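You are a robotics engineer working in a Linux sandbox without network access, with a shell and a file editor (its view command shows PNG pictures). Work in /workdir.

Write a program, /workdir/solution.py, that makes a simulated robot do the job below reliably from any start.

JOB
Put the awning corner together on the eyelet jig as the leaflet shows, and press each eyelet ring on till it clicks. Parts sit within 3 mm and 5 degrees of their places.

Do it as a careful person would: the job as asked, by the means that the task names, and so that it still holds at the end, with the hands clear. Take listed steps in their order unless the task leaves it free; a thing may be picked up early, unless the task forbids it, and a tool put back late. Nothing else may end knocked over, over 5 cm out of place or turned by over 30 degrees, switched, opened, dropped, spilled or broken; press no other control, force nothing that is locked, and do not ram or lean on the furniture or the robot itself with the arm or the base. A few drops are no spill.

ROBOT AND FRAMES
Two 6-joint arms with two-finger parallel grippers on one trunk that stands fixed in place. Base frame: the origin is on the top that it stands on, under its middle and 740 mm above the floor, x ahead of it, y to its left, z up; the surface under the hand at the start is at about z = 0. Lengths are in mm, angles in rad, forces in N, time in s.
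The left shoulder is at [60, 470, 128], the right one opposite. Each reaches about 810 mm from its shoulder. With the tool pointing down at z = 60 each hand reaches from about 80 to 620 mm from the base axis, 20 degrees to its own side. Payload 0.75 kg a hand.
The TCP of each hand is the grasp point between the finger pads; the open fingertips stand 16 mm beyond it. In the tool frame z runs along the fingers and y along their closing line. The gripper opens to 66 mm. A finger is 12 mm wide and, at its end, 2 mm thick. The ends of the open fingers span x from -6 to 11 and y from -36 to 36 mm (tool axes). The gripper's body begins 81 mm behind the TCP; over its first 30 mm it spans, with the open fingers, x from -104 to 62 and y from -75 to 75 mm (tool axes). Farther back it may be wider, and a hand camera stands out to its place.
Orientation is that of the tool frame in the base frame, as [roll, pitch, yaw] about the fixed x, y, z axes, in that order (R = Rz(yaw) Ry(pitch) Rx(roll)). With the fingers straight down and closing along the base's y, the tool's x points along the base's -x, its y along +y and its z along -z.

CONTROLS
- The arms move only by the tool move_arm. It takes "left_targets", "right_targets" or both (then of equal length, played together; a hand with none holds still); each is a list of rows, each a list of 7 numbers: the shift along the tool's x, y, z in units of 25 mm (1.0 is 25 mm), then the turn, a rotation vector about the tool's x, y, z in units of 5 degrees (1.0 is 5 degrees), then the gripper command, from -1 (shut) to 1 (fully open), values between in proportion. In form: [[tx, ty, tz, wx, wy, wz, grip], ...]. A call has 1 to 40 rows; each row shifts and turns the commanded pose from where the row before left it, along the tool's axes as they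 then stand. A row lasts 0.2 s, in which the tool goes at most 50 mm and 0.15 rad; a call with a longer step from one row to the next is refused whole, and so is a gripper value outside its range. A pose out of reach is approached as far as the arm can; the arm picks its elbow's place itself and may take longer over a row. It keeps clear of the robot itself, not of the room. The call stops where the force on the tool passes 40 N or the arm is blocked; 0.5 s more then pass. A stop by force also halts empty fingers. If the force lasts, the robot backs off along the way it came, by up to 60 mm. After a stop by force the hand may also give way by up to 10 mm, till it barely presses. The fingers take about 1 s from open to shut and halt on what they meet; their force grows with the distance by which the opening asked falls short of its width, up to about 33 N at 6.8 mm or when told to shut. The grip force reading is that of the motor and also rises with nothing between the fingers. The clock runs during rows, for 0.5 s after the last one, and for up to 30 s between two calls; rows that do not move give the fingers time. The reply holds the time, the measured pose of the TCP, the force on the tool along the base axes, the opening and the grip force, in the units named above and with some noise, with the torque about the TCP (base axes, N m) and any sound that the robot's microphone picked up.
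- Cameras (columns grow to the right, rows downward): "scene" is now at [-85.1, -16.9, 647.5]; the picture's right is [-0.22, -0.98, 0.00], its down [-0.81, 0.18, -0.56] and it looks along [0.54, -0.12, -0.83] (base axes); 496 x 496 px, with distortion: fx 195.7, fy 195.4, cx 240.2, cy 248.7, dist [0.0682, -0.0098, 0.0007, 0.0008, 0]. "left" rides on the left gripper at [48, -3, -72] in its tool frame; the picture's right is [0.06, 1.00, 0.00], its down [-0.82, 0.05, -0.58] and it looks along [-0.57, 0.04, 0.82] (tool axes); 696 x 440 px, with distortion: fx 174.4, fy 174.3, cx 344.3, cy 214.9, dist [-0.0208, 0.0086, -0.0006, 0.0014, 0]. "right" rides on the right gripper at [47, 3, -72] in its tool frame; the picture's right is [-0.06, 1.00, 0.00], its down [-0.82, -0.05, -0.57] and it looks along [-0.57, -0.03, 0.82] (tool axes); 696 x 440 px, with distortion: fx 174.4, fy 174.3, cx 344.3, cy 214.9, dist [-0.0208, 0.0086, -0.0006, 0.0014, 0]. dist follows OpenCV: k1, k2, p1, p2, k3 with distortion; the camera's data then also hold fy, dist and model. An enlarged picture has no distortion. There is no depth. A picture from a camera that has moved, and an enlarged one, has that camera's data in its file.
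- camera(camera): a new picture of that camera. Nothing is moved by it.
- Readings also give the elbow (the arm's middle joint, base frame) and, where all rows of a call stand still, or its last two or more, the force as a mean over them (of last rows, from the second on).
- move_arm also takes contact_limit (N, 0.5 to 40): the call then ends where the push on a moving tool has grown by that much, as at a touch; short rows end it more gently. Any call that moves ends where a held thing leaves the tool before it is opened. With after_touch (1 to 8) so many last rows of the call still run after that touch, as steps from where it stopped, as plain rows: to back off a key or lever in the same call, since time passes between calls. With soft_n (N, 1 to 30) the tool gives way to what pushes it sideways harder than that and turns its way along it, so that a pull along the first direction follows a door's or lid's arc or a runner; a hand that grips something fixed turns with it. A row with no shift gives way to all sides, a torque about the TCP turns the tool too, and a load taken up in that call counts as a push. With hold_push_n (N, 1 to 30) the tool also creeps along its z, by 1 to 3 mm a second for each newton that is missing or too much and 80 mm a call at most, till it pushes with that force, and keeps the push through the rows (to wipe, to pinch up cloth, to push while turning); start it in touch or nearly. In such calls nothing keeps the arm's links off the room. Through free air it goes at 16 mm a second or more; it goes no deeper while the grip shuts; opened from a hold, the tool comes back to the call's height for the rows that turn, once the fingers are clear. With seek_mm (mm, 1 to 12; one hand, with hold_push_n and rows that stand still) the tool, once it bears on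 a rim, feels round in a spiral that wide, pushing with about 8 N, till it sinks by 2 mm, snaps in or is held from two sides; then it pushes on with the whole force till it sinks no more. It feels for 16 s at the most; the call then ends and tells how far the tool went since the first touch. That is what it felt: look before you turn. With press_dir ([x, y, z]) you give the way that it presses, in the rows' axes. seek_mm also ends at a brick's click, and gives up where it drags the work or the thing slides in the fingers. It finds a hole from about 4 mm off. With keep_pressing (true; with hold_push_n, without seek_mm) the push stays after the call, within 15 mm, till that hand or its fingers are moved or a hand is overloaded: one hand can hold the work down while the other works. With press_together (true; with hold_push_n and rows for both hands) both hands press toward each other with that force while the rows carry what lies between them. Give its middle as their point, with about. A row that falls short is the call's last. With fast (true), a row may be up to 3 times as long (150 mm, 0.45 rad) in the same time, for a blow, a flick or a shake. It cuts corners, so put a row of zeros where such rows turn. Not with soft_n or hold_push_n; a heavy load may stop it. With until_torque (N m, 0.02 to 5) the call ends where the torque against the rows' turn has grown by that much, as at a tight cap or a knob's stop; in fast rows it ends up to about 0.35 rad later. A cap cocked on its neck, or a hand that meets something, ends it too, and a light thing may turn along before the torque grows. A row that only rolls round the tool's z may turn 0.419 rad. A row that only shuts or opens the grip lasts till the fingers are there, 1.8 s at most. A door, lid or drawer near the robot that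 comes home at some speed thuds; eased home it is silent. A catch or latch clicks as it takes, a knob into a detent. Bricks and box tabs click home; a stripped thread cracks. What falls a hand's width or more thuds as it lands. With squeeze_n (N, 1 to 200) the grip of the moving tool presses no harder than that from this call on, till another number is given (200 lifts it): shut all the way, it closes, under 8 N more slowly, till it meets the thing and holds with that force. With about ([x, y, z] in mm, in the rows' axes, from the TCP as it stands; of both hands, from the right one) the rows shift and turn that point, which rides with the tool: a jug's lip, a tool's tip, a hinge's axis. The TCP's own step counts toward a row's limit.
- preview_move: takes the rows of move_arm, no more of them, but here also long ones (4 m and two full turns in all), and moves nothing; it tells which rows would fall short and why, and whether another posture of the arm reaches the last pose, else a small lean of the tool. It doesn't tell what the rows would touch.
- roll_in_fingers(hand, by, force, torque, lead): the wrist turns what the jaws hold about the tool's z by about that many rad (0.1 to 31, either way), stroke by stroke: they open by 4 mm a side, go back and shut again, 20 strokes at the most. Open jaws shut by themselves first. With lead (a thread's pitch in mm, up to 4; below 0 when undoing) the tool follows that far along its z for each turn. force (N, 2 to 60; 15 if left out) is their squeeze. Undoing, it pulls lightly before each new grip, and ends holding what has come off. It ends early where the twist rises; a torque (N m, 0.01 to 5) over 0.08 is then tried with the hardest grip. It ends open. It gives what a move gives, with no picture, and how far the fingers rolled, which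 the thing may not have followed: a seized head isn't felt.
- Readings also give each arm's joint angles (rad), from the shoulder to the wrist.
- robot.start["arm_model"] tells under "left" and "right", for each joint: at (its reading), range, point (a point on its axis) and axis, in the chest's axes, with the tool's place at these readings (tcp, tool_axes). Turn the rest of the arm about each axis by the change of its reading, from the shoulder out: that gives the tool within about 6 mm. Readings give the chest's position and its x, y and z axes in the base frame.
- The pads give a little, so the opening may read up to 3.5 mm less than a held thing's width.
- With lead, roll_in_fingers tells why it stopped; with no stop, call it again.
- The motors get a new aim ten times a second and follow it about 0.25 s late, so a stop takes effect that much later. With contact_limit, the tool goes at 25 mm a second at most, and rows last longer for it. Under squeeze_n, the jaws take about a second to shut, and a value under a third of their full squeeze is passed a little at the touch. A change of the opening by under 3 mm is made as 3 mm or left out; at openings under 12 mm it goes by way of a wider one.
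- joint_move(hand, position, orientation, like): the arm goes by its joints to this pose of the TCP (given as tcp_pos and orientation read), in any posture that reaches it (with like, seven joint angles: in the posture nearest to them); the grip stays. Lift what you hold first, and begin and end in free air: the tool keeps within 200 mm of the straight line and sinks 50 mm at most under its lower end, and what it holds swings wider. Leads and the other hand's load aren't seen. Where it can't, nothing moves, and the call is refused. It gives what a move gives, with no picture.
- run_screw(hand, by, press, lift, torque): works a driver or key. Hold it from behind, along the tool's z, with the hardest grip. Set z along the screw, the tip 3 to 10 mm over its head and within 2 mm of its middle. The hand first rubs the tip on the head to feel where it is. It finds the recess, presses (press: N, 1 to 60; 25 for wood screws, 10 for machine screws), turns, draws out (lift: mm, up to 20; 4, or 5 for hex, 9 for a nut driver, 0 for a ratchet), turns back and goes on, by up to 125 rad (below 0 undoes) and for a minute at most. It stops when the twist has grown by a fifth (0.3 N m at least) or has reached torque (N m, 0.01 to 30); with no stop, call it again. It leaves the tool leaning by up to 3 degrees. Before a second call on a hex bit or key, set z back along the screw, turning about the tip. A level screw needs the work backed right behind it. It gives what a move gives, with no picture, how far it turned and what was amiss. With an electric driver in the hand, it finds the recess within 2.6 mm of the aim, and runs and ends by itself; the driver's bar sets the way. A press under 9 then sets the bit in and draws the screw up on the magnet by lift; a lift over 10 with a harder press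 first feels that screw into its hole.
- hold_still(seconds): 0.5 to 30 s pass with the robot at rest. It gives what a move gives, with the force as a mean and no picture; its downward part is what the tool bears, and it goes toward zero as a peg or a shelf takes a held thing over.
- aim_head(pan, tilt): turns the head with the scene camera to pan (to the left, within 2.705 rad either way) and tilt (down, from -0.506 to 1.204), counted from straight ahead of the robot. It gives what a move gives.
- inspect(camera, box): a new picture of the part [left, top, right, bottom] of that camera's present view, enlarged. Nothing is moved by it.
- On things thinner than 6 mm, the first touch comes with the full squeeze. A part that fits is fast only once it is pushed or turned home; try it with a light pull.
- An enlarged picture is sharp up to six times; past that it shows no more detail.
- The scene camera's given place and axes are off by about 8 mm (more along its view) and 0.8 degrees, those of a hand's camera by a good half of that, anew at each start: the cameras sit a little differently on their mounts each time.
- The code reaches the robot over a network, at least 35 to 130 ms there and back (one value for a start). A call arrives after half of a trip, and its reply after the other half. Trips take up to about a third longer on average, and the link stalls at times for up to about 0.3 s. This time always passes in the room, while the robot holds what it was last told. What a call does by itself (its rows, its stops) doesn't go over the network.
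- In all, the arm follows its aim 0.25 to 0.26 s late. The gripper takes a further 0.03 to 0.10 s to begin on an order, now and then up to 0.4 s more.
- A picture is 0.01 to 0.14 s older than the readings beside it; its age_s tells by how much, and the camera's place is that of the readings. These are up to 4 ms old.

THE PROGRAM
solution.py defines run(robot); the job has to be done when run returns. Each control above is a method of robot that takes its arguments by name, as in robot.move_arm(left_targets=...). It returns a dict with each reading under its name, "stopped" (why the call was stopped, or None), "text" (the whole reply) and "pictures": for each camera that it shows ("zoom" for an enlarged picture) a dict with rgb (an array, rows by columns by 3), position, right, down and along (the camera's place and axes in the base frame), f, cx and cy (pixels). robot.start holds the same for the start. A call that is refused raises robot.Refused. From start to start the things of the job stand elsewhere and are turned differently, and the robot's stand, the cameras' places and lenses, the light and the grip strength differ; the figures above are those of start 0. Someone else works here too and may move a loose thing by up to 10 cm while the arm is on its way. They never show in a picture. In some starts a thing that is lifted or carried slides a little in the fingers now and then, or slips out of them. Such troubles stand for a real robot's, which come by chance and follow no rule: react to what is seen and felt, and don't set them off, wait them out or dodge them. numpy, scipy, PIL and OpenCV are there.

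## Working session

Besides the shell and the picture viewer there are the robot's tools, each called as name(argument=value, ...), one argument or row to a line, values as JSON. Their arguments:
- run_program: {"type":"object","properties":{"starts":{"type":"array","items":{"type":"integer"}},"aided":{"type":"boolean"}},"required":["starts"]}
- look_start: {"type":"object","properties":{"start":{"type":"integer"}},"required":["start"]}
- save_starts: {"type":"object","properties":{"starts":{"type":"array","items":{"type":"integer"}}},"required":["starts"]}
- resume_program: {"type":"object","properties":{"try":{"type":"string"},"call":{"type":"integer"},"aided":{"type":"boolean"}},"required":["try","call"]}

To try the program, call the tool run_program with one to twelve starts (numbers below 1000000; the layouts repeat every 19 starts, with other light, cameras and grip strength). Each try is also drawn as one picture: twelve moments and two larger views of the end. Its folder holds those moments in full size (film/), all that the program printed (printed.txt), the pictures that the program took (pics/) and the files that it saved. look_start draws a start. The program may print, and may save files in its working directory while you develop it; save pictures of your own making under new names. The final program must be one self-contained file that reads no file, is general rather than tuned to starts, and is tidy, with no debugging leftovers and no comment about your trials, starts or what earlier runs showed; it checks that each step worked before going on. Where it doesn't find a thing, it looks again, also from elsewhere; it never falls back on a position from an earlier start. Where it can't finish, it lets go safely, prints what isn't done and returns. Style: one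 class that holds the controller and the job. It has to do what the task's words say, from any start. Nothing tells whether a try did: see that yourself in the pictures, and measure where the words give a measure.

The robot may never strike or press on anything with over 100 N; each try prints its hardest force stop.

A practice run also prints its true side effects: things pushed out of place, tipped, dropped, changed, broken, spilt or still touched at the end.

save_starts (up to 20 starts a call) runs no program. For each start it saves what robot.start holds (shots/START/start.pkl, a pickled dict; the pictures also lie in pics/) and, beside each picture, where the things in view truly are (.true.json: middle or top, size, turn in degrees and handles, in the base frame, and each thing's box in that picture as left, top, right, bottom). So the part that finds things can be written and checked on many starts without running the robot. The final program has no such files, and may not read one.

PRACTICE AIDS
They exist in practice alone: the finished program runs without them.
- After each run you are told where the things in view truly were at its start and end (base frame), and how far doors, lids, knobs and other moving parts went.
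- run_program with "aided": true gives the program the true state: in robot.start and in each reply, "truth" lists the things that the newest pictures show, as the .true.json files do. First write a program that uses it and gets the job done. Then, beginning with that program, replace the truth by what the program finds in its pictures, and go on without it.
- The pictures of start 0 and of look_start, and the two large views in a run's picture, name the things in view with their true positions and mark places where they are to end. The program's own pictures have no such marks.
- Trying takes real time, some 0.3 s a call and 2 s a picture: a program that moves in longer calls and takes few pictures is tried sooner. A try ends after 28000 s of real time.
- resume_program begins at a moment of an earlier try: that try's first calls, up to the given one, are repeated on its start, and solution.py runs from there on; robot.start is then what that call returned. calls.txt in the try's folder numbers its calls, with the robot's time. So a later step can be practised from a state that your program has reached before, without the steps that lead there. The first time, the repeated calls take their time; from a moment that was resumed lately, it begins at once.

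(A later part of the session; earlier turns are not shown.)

```bash
cd /workdir; cat > dev/sheet.py <<'E'
import sys,cv2,numpy as np
def sheet(ims,cols,out,w=None,labels=None):
    H=max(i.shape[0] for i in ims);W=max(i.shape[1] for i in ims)
    ims=[cv2.copyMakeBorder(i,0,H-i.shape[0],0,W-i.shape[1],0) for i in ims]
    if w: ims=[cv2.resize(i,(w,int(H*w/W)),interpolation=cv2.INTER_AREA) for i in ims]
    if labels:
        for i,l in zip(ims,labels): cv2.putText(i,str(l),(4,16),0,0.5,(0,0,255),1)
    while len(ims)%cols: ims.append(ims[0]*0)
    cv2.imwrite(out,np.vstack([np.hstack(ims[k:k+cols]) for k in range(0,len(ims),cols)]))
if __name__=='__main__':
    f=sys.argv[3:]; sheet([cv2.imread(x) for x in f],int(sys.argv[1]),'dev/a.png',int(sys.argv[2]),[x.split('/')[-1] for x in f])
E
d=$(ls -d runs/* | tail -1); python3 dev/sheet.py 2 696 $d/pics/*zoom.png
```

```text
(no output)
```

View /workdir/dev/a.png

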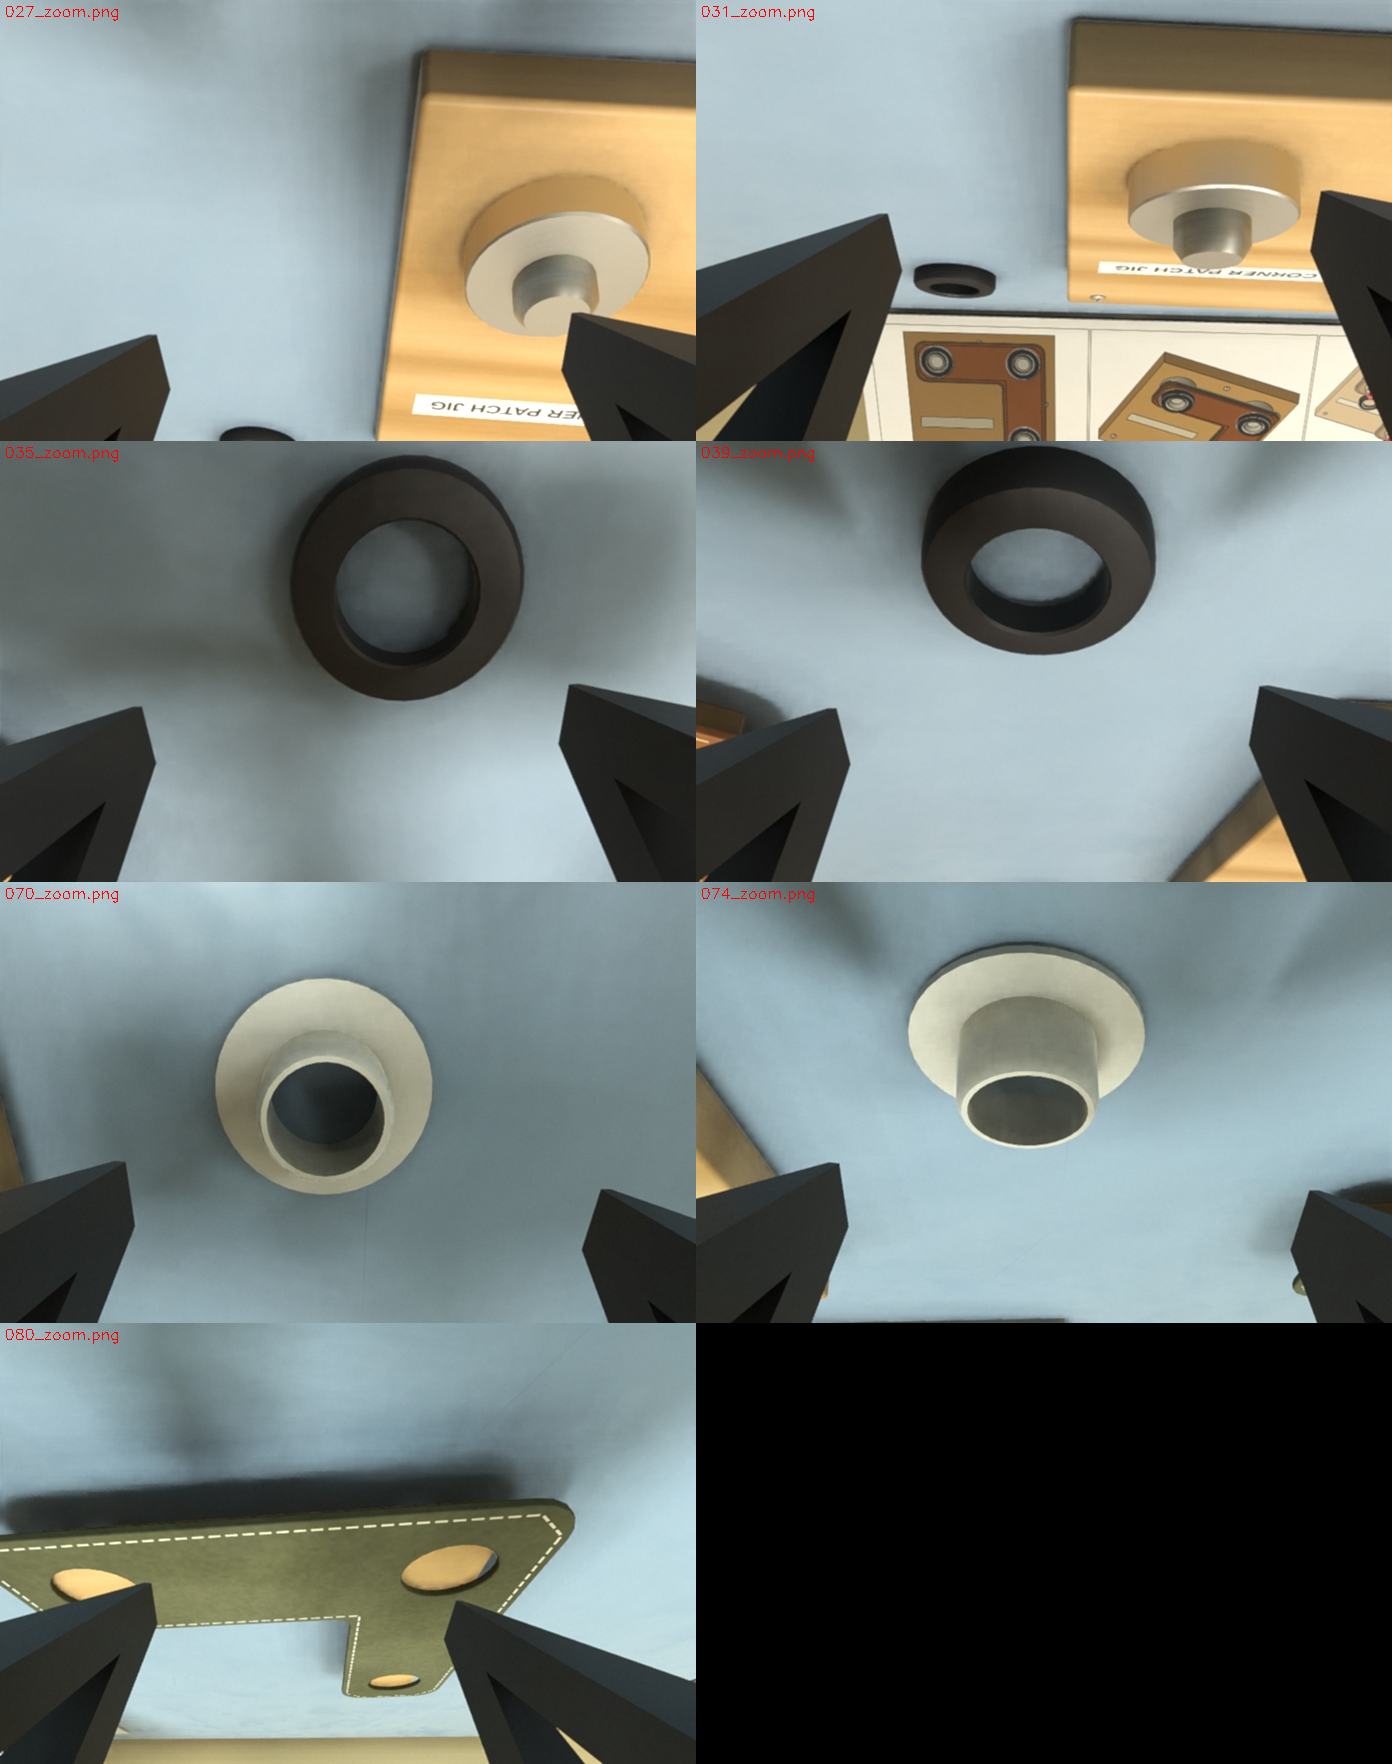

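```bash
cd /workdir; cat > dev/vis0.py <<'E'
import numpy as np, cv2, pickle
from scipy.spatial.transform import Rotation as Rot
def rv(v): return cv2.Rodrigues(np.asarray(v,float))[0]
def lg(R): return Rot.from_matrix(R).as_rotvec()
def se3(R=np.eye(3),p=(0,0,0)):
    T=np.eye(4);T[:3,:3]=R;T[:3,3]=p;return T
def ex(x): return se3(rv(x[3:6]),x[:3])
def ap(T,P): return np.asarray(P)@T[:3,:3].T+T[:3,3]
inv=np.linalg.inv
class View:
    def __init__(s,p):
        s.rgb=p['rgb']; s.img=cv2.GaussianBlur(np.log(p['rgb'].astype(np.float32)+20),(0,0),0.7)
        s.f=np.array([p['f'],p.get('fy',p['f'])]);s.c=np.array([p['cx'],p['cy']])
        s.d=np.array(p.get('dist',[0]*5),float)
        s.T=se3(Rot.from_matrix(np.c_[p['right'],p['down'],p['along']]).as_matrix(),p['position'])
    def px(s,P):
        z=np.maximum(P[...,2],1);x=P[...,0]/z;y=P[...,1]/z;r=x*x+y*y;k1,k2,p1,p2,_=s.d
        g=1+k1*r+k2*r*r
        return np.stack([x*g+2*p1*x*y+p2*(r+2*x*x),y*g+p1*(r+2*y*y)+2*p2*x*y],-1)*s.f+s.c
    def ray(s,uv):
        uv=np.asarray(uv,float);r=np.concatenate([(uv-s.c)/s.f,np.ones(uv.shape[:-1]+(1,))],-1)*10
        for _ in range(20): r[...,:2]+=8*(uv-s.px(r))/s.f
        return r/10
    def onplane(s,uv,z,T=None):
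        T=s.T if T is None else T
        d=s.ray(uv)@T[:3,:3].T; return T[:3,3]+d*((z-T[2,3])/d[...,2])[...,None]
    def search(s,u,n,w,L):
        t=np.arange(-L-1,L+1.01,0.5);tan=n[:,::-1]*[1,-1]
        pr=0
        for o in(-1,0,1):
            q=(u+tan*o)[:,None]+n[:,None]*t[None,:,None];q=q.astype(np.float32)
            pr=pr+cv2.remap(s.img,q[...,0],q[...,1],cv2.INTER_LINEAR,borderMode=cv2.BORDER_REPLICATE)/3
        d=pr[:,2:]-pr[:,:-2];t=t[1:-1]
        g=np.where((np.abs(w).sum(1)==0)[:,None],np.linalg.norm(d,axis=2)/1.7,(d*w[:,None]).sum(2))
        m=g[:,1:-1];pk=(m>=g[:,:-2])&(m>g[:,2:])
        sc=np.where(pk,m*np.exp(-0.5*(t[1:-1]/L*1.3)**2),0);i=sc.argmax(1)+1;k=np.arange(len(u))
        a,b,c=g[k,i-1],g[k,i],g[k,i+1]
        off=t[i]+0.5*np.clip(0.5*(a-c)/np.minimum(a-2*b+c,-1e-9),-1,1)
        return off,np.where(sc.max(1)>0,b,0)
def circle(c,r,n=60,a0=0,a1=2*np.pi):
    a=a0+(a1-a0)*(np.arange(n)+.5)/n;e=np.c_[np.cos(a),np.sin(a),0*a];return np.array(c)+r*e,e
def line(a,b,n=20):
    a=np.array(a,float);b=np.array(b,float);d=(b-a)/np.linalg.norm(b-a)
    return a+(b-a)*((np.arange(n)+.5)/n)[:,None],np.tile([d[1],-d[0],0],(n,1))
def hidden(P,o,cyl):
    h=np.zeros(len(P),bool);d=o-P
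    for (cx,cy,r,z0,z1) in cyl:
        t0=np.maximum((z0-P[:,2])/d[:,2],0);t1=(z1-P[:,2])/d[:,2]
        q=P[:,:2]-[cx,cy];t=np.clip(-(q*d[:,:2]).sum(1)/(d[:,:2]**2).sum(1),t0,t1)
        h|=(t1>1e-3)&(np.linalg.norm(q+t[:,None]*d[:,:2],axis=1)<r)
    return h
def fit(model,x,sig,Ls=(8,6,4,3,2,2),x0=None,dark=True,draw=None,gmin=0.02):
    """model(x) -> list of (view,T cam<-obj,P,N,W,vis)"""
    x=np.array(x,float);x0=x.copy() if x0 is None else x0;sig=np.array(sig,float)
    for L in Ls:
        obs=[]
        for v,T,P,N,W,vis in model(x):
            Pc=ap(T,P);u=v.px(Pc);t=v.px(ap(T,P+0.1*np.cross([0,0,1],N)))-u;t/=np.linalg.norm(t,axis=1)[:,None]+1e-12
            n=t[:,::-1]*[1,-1];n*=np.sign(((v.px(ap(T,P+0.1*N))-u)*n).sum(1))[:,None]
            H,Wd=v.img.shape[:2]
            ok=vis&(Pc[:,2]>10)&(u[:,0]>3)&(u[:,0]<Wd-4)&(u[:,1]>3)&(u[:,1]<H-4)
            off,g=v.search(np.clip(u,-50,2000),n,W,L)
            if dark:
                dk=cv2.dilate((v.rgb.max(2)<dark*1 if dark>1 else v.rgb.max(2)<50).astype(np.uint8),np.ones((7,7)))
                ok&=dk[np.clip(u[:,1],0,H-1).astype(int),np.clip(u[:,0],0,Wd-1).astype(int)]==0
            obs.append((ok&(g>gmin),u+n*off[:,None],n,g,ok))
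        def res(x): return np.concatenate([((m[0].px(ap(m[1],m[2]))-o[1])*o[2]).sum(1)[o[0]] for m,o in zip(model(x),obs)])
        for it in range(3):
            r=res(x);J=np.array([(res(x+np.eye(len(x))[i]*1e-4)-r)/1e-4 for i in range(len(x))]).T
            w=1/(1+(r/(L*0.2))**2)/0.25
            A=J.T@(J*w[:,None])+np.diag(1/sig**2);x=x-np.linalg.solve(A,J.T@(w*r)+(x-x0)/sig**2)
    r=res(x)
    if draw is not None:
        for (v,T,P,*_),o in zip(model(x),obs):
            im=draw.setdefault(id(v),cv2.resize(v.rgb[...,::-1],None,fx=2,fy=2,interpolation=cv2.INTER_CUBIC))
            u=v.px(ap(T,P));e=np.abs(((u-o[1])*o[2]).sum(1))
            for q,a,b,c in zip(u,o[0],o[4],e):
                if b: cv2.circle(im,tuple(np.round((q*2+.5)*16).astype(int).tolist()),16,(0,200,0) if a and c<.7 else (0,0,255),-1,cv2.LINE_AA,4)
    return x,np.median(np.abs(r)),np.mean(np.abs(r)<0.7),len(r),np.sqrt(np.diag(inv(A)))
def load(run):
    L=pickle.load(open(run+'/log.pkl','rb'));out=[];last=L[0][2]
    for i,(n,k,r) in enumerate(L):
        if 'left_tcp_pos' in r:last=r
        for c,p in r.get('pictures',{}).items():
            v=View(p);v.cam=k.get('camera',c);v.zoom=c=='zoom';v.rd=last;v.i=i;out.append(v)
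    return L,out
def cat(parts):
    P=np.vstack([p[0][0] for p in parts]);N=np.vstack([p[0][1] for p in parts])
    return P,N,np.vstack([np.tile(p[1],(len(p[0][0]),1)) for p in parts]).astype(float)
E
cat > dev/m1.py <<'E'
import sys;sys.path.insert(0,'dev')
from vis0 import *;from sheet import sheet
np.set_printoptions(precision=2,suppress=True,linewidth=200)
L,V=load('runs/006_start4');Z=[v for v in V if v.zoom]
A=(0,0,0)
# barrel
vs=Z[4:6];T0=[inv(v.T)@se3(p=v.onplane(u,2)-[0,0,2]) for v,u in zip(vs,([324,204],[330,152]))]
def model(x):
    th,ro,rt,ri,H=x[:5];out=[]
    for k,v in enumerate(vs):
        T=T0[k]@ex(x[5+6*k:11+6*k]);o=inv(T)[:3,3]
        P,N,W=cat([(circle([0,0,th],22),A),(circle([0,0,0],22),A),(circle([0,0,th],ro),A),(circle([0,0,H],rt),A),(circle([0,0,H],ri),A),(circle([0,0,0],ri),A)])
        f=((o-P)*N).sum(1)>10;g=np.repeat(np.arange(6),60)
        vis=np.select([g==0,g==1,g==2,g==5],[~hidden(P,o,[(0,0,ro+.5,th,H)]),f,f,hidden(P,o,[(0,0,ri-.5,H-.1,H)])],True)
        out.append((v,T,P,N,W,vis))
    return out
x=np.r_[2,12.5,11.5,10,17,np.zeros(12)]
x=fit(model,x,[1e-3]*5+[10,10,10,.1,.1,1e-4]*2,Ls=(15,10,8,5,4))[0]
d={};r=fit(model,x,[1]*5+[10,10,10,.1,.1,1e-4]*2,Ls=(5,4,3,3,2,2),draw=d,gmin=0.01);print('barrel',r)
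# ring
vs=Z[2:4];T0=[inv(v.T)@se3(p=v.onplane(u,8)-[0,0,8]) for v,u in zip(vs,([408,147],[343,134]))]
def model(x):
    H,ri,h2,ri0,h3,rt=x[:6];out=[]
    for k,v in enumerate(vs):
        T=T0[k]@ex(x[6+6*k:12+6*k]);o=inv(T)[:3,3]
        P,N,W=cat([(circle([0,0,H],22),A),(circle([0,0,0],22),A),(circle([0,0,h2],rt),A),(circle([0,0,h3],ri0),A)])
        f=((o-P)*N).sum(1)>0;g=np.repeat(np.arange(4),60)
        vis=np.select([g==0,g==1,g==2,g==3],[~f,f,f,~f])
        out.append((v,T,P,N,W,vis))
    return out
x=np.r_[8,13,8,13,0,14,np.zeros(12)]
x=fit(model,x,[1e-3]*6+[10,10,10,.1,.1,1e-4]*2,Ls=(15,10,8,5,4),dark=0)[0]
r=fit(model,x,[1]*6+[10,10,10,.1,.1,1e-4]*2,Ls=(5,4,3,3,2,2),draw=d,gmin=0.01,dark=0);print('ring',r)
sheet([i[:680,380:1080] for i in d.values()],2,'dev/a.png')
E
python3 dev/m1.py
```

```text
barrel (array([ 1.51, 12.97, 10.84, 10.84, 16.02, -0.1 ,  0.11,  7.13, -0.04, -0.02,  0.  ,  0.4 ,  0.23,  3.15, -0.04,  0.02, -0.  ]), np.float64(0.07361759910838134), np.float64(0.9547738693467337), 398, array([0.04, 0.02, 0.01, 0.01, 0.04, 0.03, 0.02, 0.09, 0.  , 0.  , 0.  , 0.08, 0.02, 0.09, 0.  , 0.  , 0.  ]))
ring (array([ 8.  , 13.  ,  8.  , 13.  ,  0.  , 14.  ,  0.13,  0.14,  0.07,  0.  , -0.  , -0.  , -1.29,  1.69, -1.39,  0.  ,  0.  , -0.  ]), np.float64(5.302716369129379e-07), np.float64(1.0), 480, array([1.  , 1.  , 1.  , 1.  , 1.  , 1.  , 3.99, 1.05, 9.12, 0.1 , 0.1 , 0.  , 7.58, 1.73, 6.66, 0.1 , 0.1 , 0.  ]))
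```

View /workdir/dev/a.png

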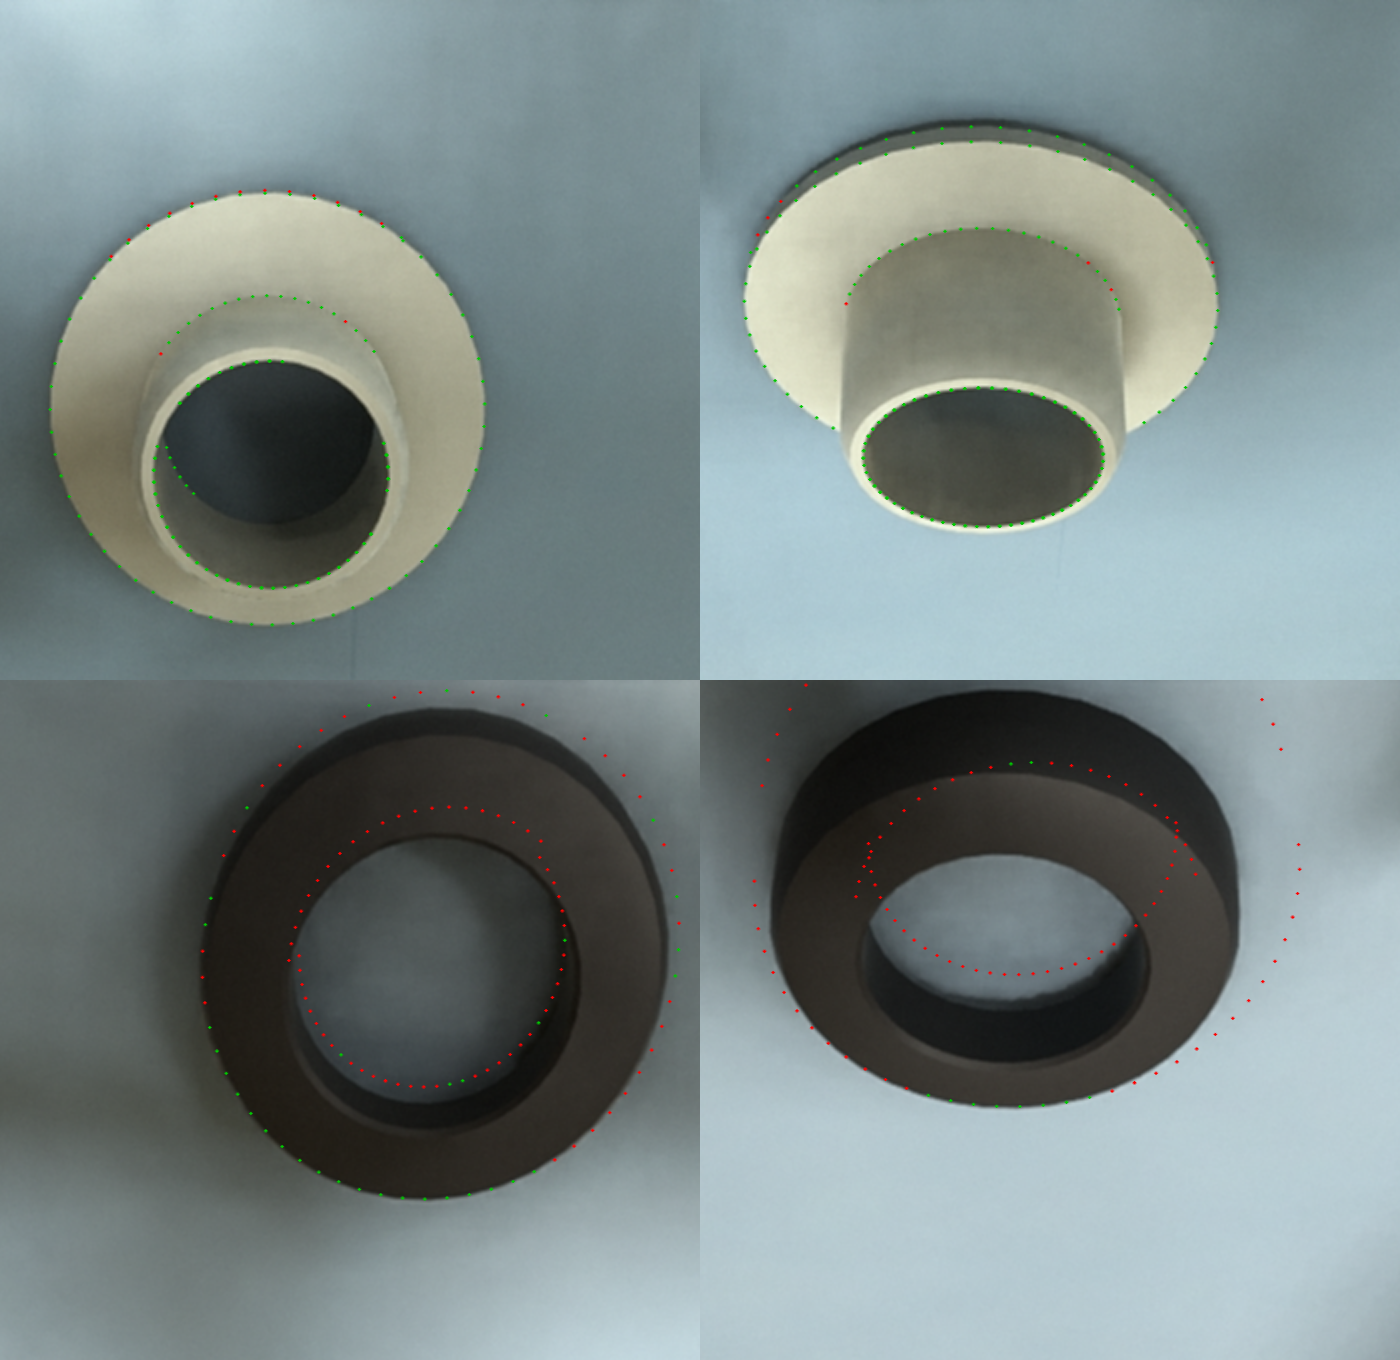

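```bash
cd /workdir; python3 - <<'E'
s=open('dev/vis0.py').read()
s=s.replace("np.log(p['rgb'].astype(np.float32)+20)","p['rgb'].astype(np.float32)")
s=s.replace("d=pr[:,2:]-pr[:,:-2];t=t[1:-1]","d=(pr[:,2:]-pr[:,:-2])/(pr.mean(1,keepdims=True)+20);t=t[1:-1]")
s=s.replace("ok=vis&(Pc","ok=vis.astype(bool)&(Pc")
open('dev/vis0.py','w').write(s)
s=open('dev/m1.py').read()
s=s.replace("x=np.r_[8,13,8,13,0,14,np.zeros(12)]\nx=fit(model,x,[1e-3]*6+[10,10,10,.1,.1,1e-4]*2,Ls=(15,10,8,5,4)","x=np.r_[8,13,8,13,0,14,np.zeros(12)]\nx=fit(model,x,[1e-3]*6+[10,10,10,.1,.1,1e-4]*2,Ls=(40,30,20,15,10,8,5,4)")
s=s.replace("x=np.r_[2,12.5,11.5,10,17","x=np.r_[2,13,12,11,17")
open('dev/m1.py','w').write(s)
E
python3 dev/m1.py; cp dev/a.png dev/b.png;  python3 dev/sheet.py 4 480 $(ls runs/006_start4/pics/*{left,right}.png | grep -v 000_ | sort)
```

```text
barrel (array([ 1.51, 12.99, 12.01, 10.88, 16.04, -0.05,  0.11,  6.99, -0.04, -0.02,  0.  ,  0.5 ,  0.23,  3.1 , -0.04,  0.02, -0.  ]), np.float64(0.0854417562982651), np.float64(0.9299516908212561), 414, array([0.04, 0.02, 0.01, 0.01, 0.04, 0.03, 0.02, 0.09, 0.  , 0.  , 0.  , 0.08, 0.02, 0.08, 0.  , 0.  , 0.  ]))
ring (array([ 5.74, 13.  ,  8.27, 12.69, -0.99, 13.48,  1.37, -0.06, -0.08,  0.04,  0.03, -0.  , 11.12,  0.  , -9.33,  0.06,  0.03, -0.  ]), np.float64(0.28914004431234974), np.float64(0.7456140350877193), 228, array([0.28, 1.  , 0.1 , 0.04, 0.27, 0.04, 0.03, 0.03, 0.31, 0.  , 0.01, 0.  , 0.14, 0.02, 0.31, 0.  , 0.01, 0.  ]))
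```

View /workdir/dev/a.png

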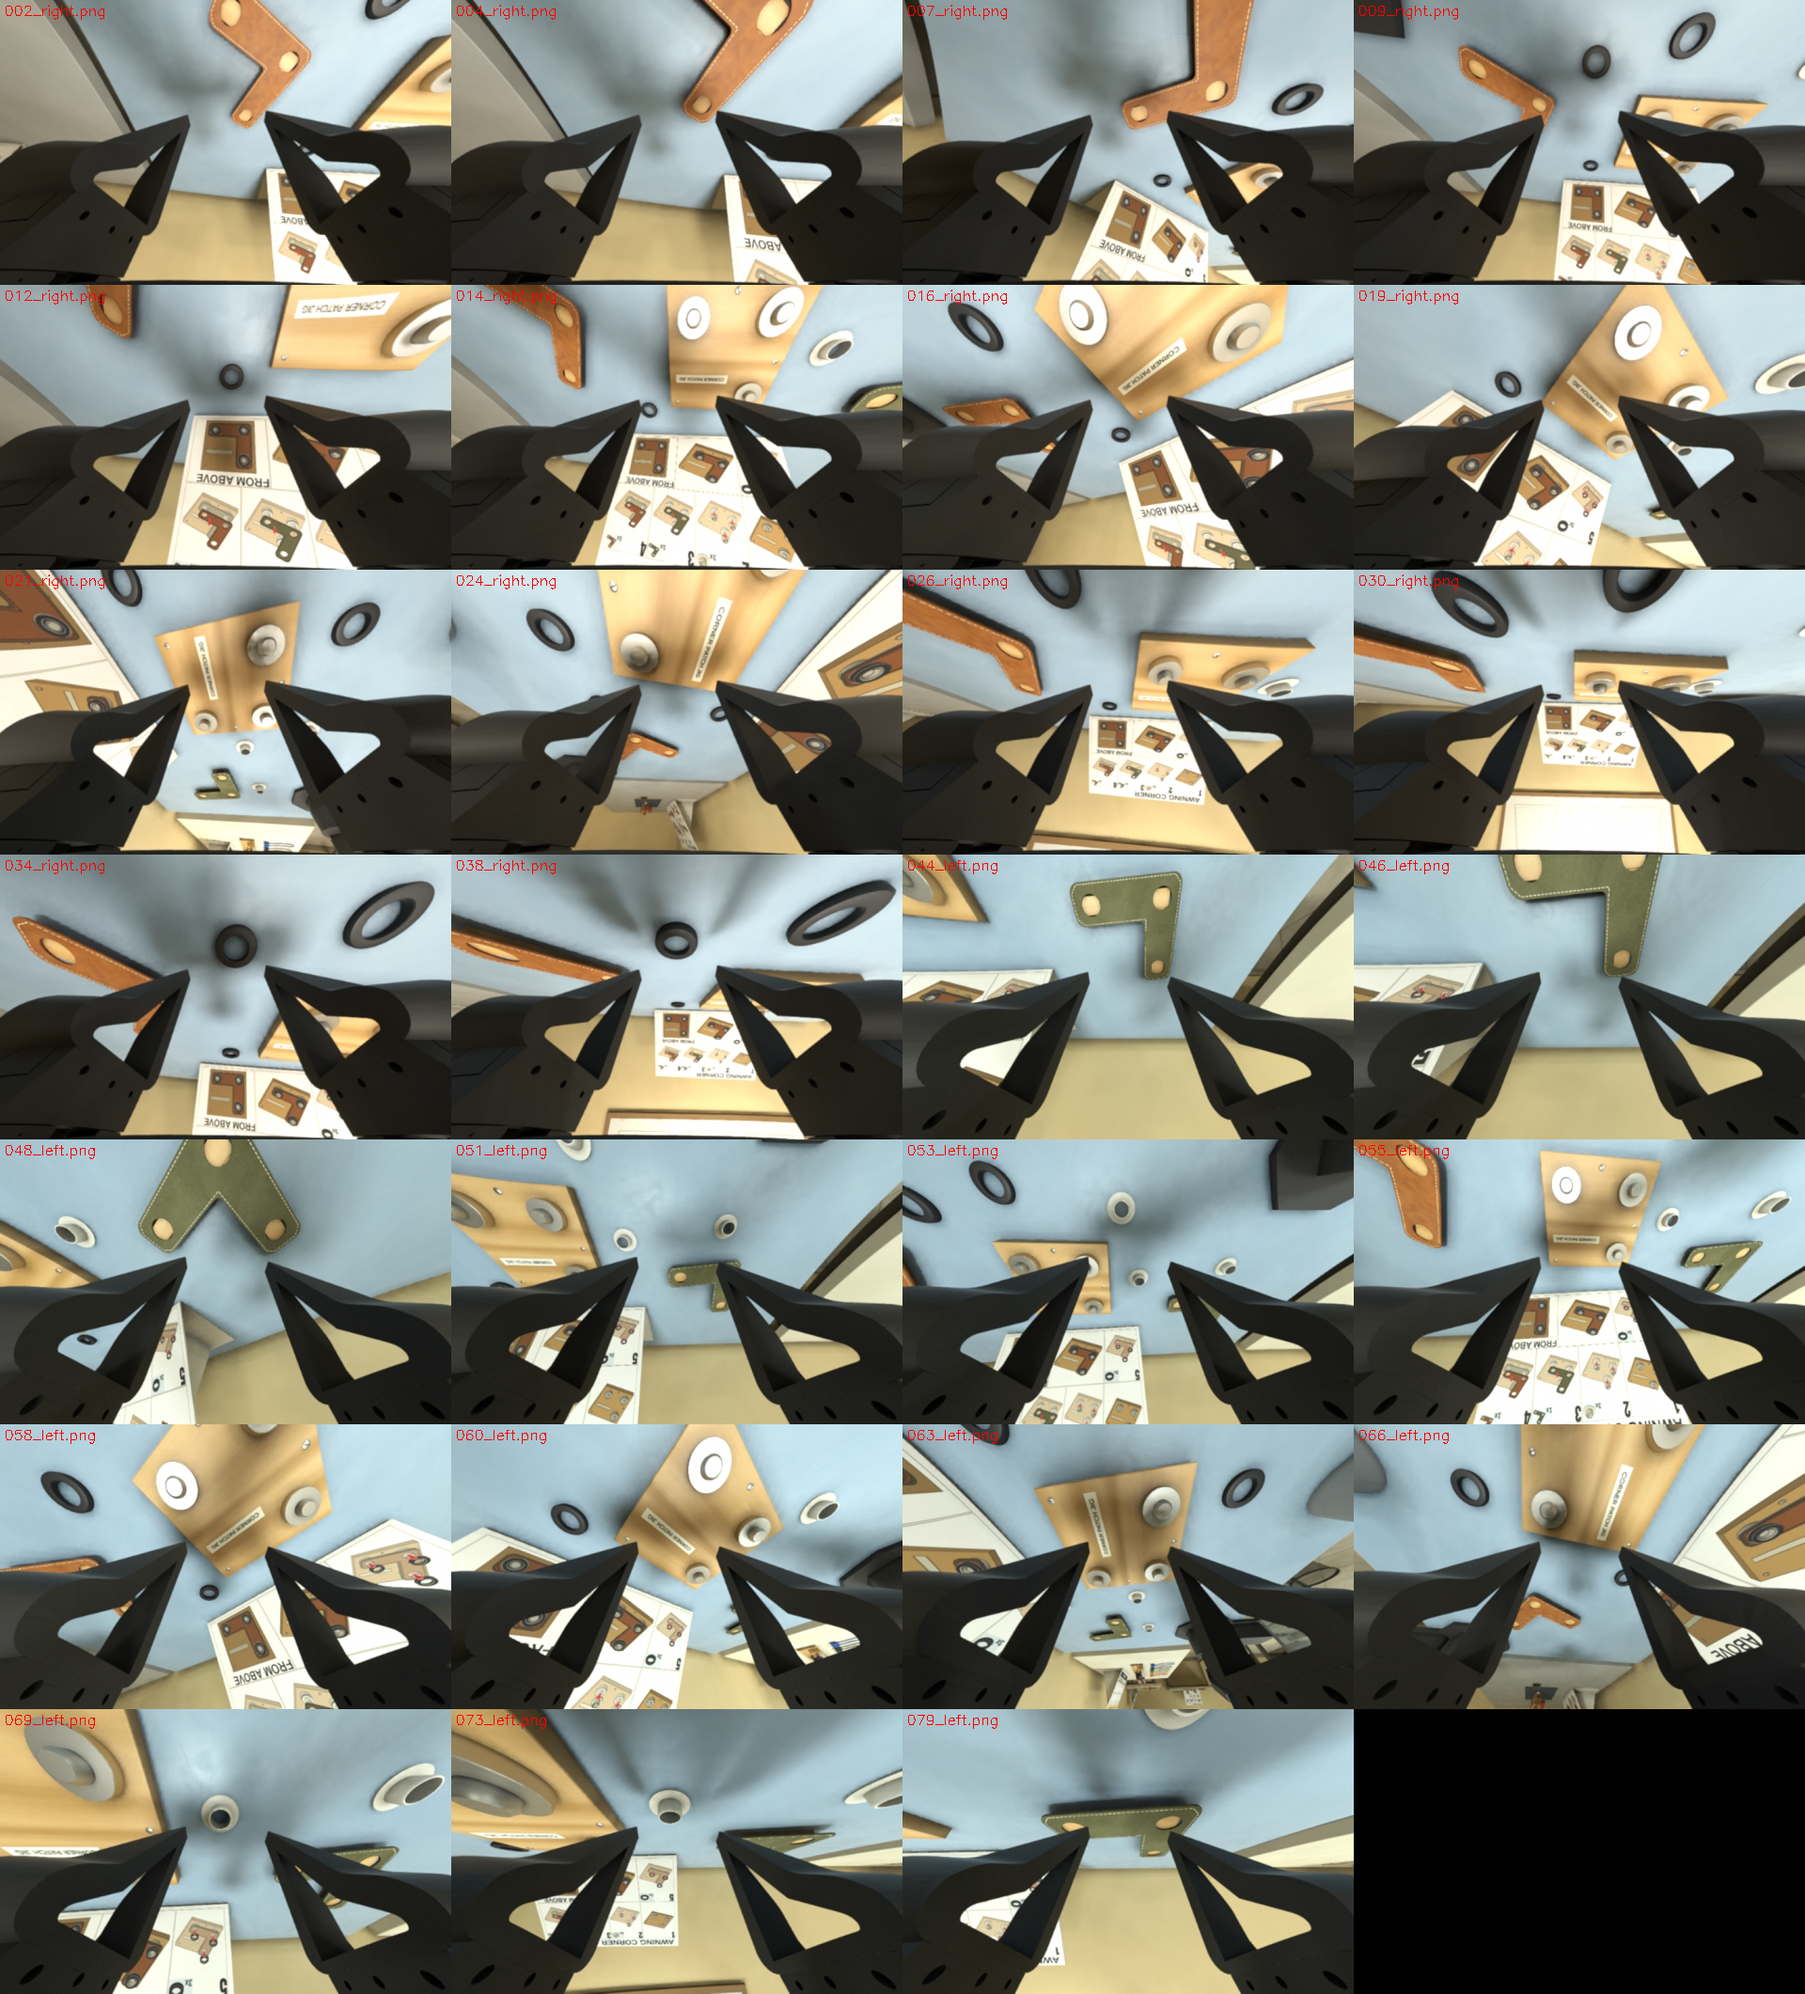

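```bash
cd /workdir; cat > dev/m2.py <<'E'
import sys,json;sys.path.insert(0,'dev')
from vis0 import *;from sheet import sheet
np.set_printoptions(precision=2,suppress=True,linewidth=200)
def fv(f):
    p=json.load(open(f+'.json'));p['rgb']=cv2.imread(f+'.png')[...,::-1].copy();return View(p)
v=fv('runs/003_start4/pics/006_zoom')
o=v.onplane([151,315],26)
print(o)
for n,u,z in(('an',[(167,176),(328,317)],26),('board',[(117,138),(388,143),(391,386),(85,381)],16),('screw',[(367,157),(120,250),(238,364)],17),('label',[(227,205),(370,208),(370,226),(226,224)],16)):
    print(n,v.onplane(u,z)-o)
for k,c in(('007',[(645,285),(676,128),(857,267),(583,330),(702,241)]),('008',[(1088,259),(1166,98),(1310,365),(1022,278),(1153,244)])):
    v=fv(f'runs/003_start4/pics/{k}_zoom');c=np.array(c)%496
    P=v.onplane(c,17);print(P,np.linalg.norm(P-P[0],axis=1))
E
python3 dev/m2.py
```

```text
[275.12 118.34  26.  ]
an [[ 107.67   -0.19    0.  ]
 [   0.22 -109.65    0.  ]]
board [[ 147.68   39.4   -10.  ]
 [ 146.09 -148.76  -10.  ]
 [ -41.79 -148.54  -10.  ]
 [ -41.21   37.49  -10.  ]]
screw [[ 132.83 -134.17   -9.  ]
 [  53.88   26.66   -9.  ]
 [ -28.67  -54.97   -9.  ]]
label [[  91.64  -40.59  -10.  ]
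 [  90.62 -136.15  -10.  ]
 [  76.02 -136.11  -10.  ]
 [  76.19  -40.9   -10.  ]]
[[380.29 445.8   17.  ]
 [490.14 462.6   17.  ]
 [393.76 337.63  17.  ]
 [351.14 468.67  17.  ]
 [409.9  424.48  17.  ]] [  0.   111.13 109.01  37.04  36.49]
[[ 258.41 -204.9    17.  ]
 [ 352.78 -258.06   17.  ]
 [ 204.59 -298.91   17.  ]
 [ 247.67 -172.11   17.  ]
 [ 267.1  -237.34   17.  ]] [  0.   108.31 108.33  34.5   33.59]
```

```bash
cd /workdir; cat >> dev/vis0.py <<'E'
def coarse(v,T,P,N,W,vis,span=24,step=3,zs=(-10,0,10),yaws=(-.06,-.03,0,.03,.06),dl=2.0):
    img=cv2.GaussianBlur(np.log(v.img+20),(0,0),1.0);H,Wd=img.shape[:2]
    k=vis&(np.abs(W).sum(1)>0);P,N,W=P[k],N[k],W[k]
    g=np.arange(-span,span+.1,step);S=np.stack(np.meshgrid(g,g,zs),-1).reshape(-1,3);best=(-1e9,None)
    for a in yaws:
        Ta=T@se3(rv([0,0,a]));D=S@T[:3,:3].T
        def at(Q):
            u=v.px(ap(Ta,Q)[None]+D[:,None]).astype(np.float32)
            return cv2.remap(img,u[...,0],u[...,1],cv2.INTER_LINEAR,borderMode=cv2.BORDER_REPLICATE)
        sc=np.clip(((at(P+dl*N)-at(P-dl*N))*W).sum(2),-.2,.2).mean(1);i=sc.argmax()
        if sc[i]>best[0]:best=(sc[i],T@se3(rv([0,0,a]),S[i]))
    return best
E
cat > dev/m3.py <<'E'
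import sys,json;sys.path.insert(0,'dev')
from vis0 import *;from sheet import sheet
np.set_printoptions(precision=2,suppress=True,linewidth=200)
L,V=load('runs/006_start4')
A=(0,0,0);BL=(0,0,-1);RB=(-.7,0,.7)
names='pitch ra za rp zp zb x0 x1 y0 y1 lx0 lx1 ly0 ly1 rs'.split()
S0=np.array([110,22,26,7.5,38,16,-39,149,-149,39,76,91,-136,-41,9.5])
def jig(s,o):
    p,ra,za,rp,zp,zb,x0,x1,y0,y1,lx0,lx1,ly0,ly1,rs=s
    C=[(0,0),(p,0),(0,-p)];parts=[];vis=[]
    for c in C:
        parts+=[(circle([*c,za],ra,36),BL),(circle([*c,zp],rp,18),A),(circle([*c,za],rs,18),A)]
    def rect(x0,x1,y0,y1,z,W,n):
        q=[(x0,y0,z),(x1,y0,z),(x1,y1,z),(x0,y1,z)];return [(line(q[i],q[(i+1)%4],n[i%2]),W) for i in range(4)]
    parts+=rect(lx0,lx1,ly0,ly1,zb,BL,(5,24))+rect(x0,x1,y0,y1,zb,RB,(30,30))
    P,N,W=cat(parts);f=((o-P)*N).sum(1)>0
    vis=~hidden(P,o,[(*c,rs-.2,za,zp-3) for c in C]+[(*c,ra-.2,zb,za) for c in C]+[(*c,rp-.2,za,zp) for c in C])
    vis[-120:]&=~f[-120:]
    for k in range(3): vis[72*k+54:72*k+72]&=f[72*k+54:72*k+72]
    return P,N,W,vis
if __name__=='__main__':
    TJ=se3(p=(275,118,0));use=[];T0=[]
    for v in V:
        if v.i==0 or v.cam=='scene':continue
        T=inv(v.T)@TJ
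        if np.linalg.norm(inv(T)[:2,3]-[55,-55])>130 and not v.i in(23,24,26,27):continue
        if v.zoom: T=Tl
        else: sc,T=coarse(v,T,*jig(S0,inv(T)[:3,3]),span=45)
        def m(x):
            t=T@ex(x);return [(v,t,*jig(S0,inv(t)[:3,3]))]
        r=fit(m,np.zeros(6),[10,10,10,.1,.1,.1],Ls=(12,8,6,4,3));Tl=T@ex(r[0]);E=v.T@Tl
        print(v.i,v.cam,v.zoom,round(sc,3),r[1:4],E[:3,3],np.degrees(lg(E[:3,:3])))
        use.append(v);T0.append(Tl)
    def m(x):
        out=[]
        for k,v in enumerate(use):
            t=T0[k]@ex(x[15+6*k:21+6*k]);out.append((v,t,*jig(x[:15],inv(t)[:3,3])))
        return out
    d={};sg=np.ones(15)*2;sg[0]=1e-3;sg[5]=1e-3
    r=fit(m,np.r_[S0,np.zeros(6*len(use))],np.r_[sg,[10,10,10,.1,.1,.1]*len(use)],Ls=(4,3,2,2),draw=d)
    print(dict(zip(names,r[0][:15].round(2).tolist())),r[1:4])
    for k,v in enumerate(use):
        E=v.T@T0[k]@ex(r[0][15+6*k:21+6*k]);print(v.i,v.cam,E[:3,3],np.degrees(lg(E[:3,:3])))
    sheet([i[:600] for i in d.values()],2,'dev/a.png',900)
E
time python3 dev/m3.py
```

```text
12 right False 0.076 (np.float64(0.6709507386724344), np.float64(0.5125628140703518), 199) [263.84 137.25  22.3 ] [ 1.44  0.66 -2.98]
14 right False 0.116 (np.float64(0.5451583263974014), np.float64(0.5899581589958159), 239) [259.43 124.01  16.11] [ 4.19  3.15 -3.8 ]
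16 right False 0.135 (np.float64(0.3915531976761024), np.float64(0.680379746835443), 316) [254.4  118.96  16.3 ] [ 3.25  3.71 -3.71]
18 right False 0.133 (np.float64(0.34539040051202924), np.float64(0.7177914110429447), 326) [251.85 114.93  12.25] [ 2.79  4.08 -3.41]
20 right False 0.084 (np.float64(0.4382889381145944), np.float64(0.6793478260869565), 184) [262.24 121.48  15.35] [ 4.21  4.14 -4.39]
23 right True 0.084 (np.float64(0.033848098180873976), np.float64(1.0), 3) [130.56 -58.08 -46.39] [-15.42   2.29  70.29]
26 right True 0.084 (np.float64(0.21613218467762407), np.float64(0.7692307692307693), 13) [129.61 -41.22 -96.75] [-39.15 -10.9   59.86]
47 left False 0.18 (np.float64(0.3642890659534729), np.float64(0.8089887640449438), 356) [260.92  89.37   6.5 ] [-3.64  0.31  0.56]
49 left False 0.137 (np.float64(0.4335772160414184), np.float64(0.6814814814814815), 270) [259.76  94.35   3.79] [-3.27  0.36  0.8 ]
51 left False 0.135 (np.float64(0.38385921390177247), np.float64(0.7129909365558912), 331) [257.11  93.37   4.08] [-3.68 -0.04  0.87]
53 left False 0.129 (np.float64(0.37851220691604204), np.float64(0.74), 300) [255.79  92.14   4.77] [-3.14 -0.05  1.03]
55 left False 0.106 (np.float64(0.35996845476869327), np.float64(0.7733990147783252), 203) [260.29  93.43   4.75] [-2.94  1.73  0.49]
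{'pitch': 110.0, 'ra': 22.56, 'za': 28.05, 'rp': 8.0, 'zp': 39.24, 'zb': 16.0, 'x0': -39.53, 'x1': 149.23, 'y0': -149.8, 'y1': 39.29, 'lx0': 77.44, 'lx1': 92.84, 'ly0': -137.23, 'ly1': -40.78, 'rs': 10.11} (np.float64(0.10606912108877603), np.float64(0.9420553935860059), 2744)
12 right [260.98 138.3   34.11] [ 6.54  1.45 -2.36]
14 right [259.   124.39  14.89] [ 4.82  2.78 -3.96]
16 right [254.26 120.1   14.95] [ 4.28  3.41 -4.01]
18 right [251.46 115.78  10.78] [ 3.66  3.73 -3.61]
20 right [261.06 121.38  13.2 ] [ 4.77  2.67 -4.16]
23 right [130.52 -58.21 -46.39] [-15.41   2.22  70.26]
26 right [125.66 -43.95 -99.36] [-42.71 -13.56  59.98]
47 left [261.03  90.     4.28] [-2.84 -0.28  0.37]
49 left [259.35  94.44   2.53] [-2.58 -0.01  0.74]
51 left [256.93  94.35   2.32] [-2.59 -0.41  0.69]
53 left [255.64  93.24   2.72] [-2.42 -0.44  0.74]
55 left [259.49  93.21   2.39] [-2.3   0.33  0.66]
real	0m20.058s
user	0m20.566s
sys	0m1.247s
```

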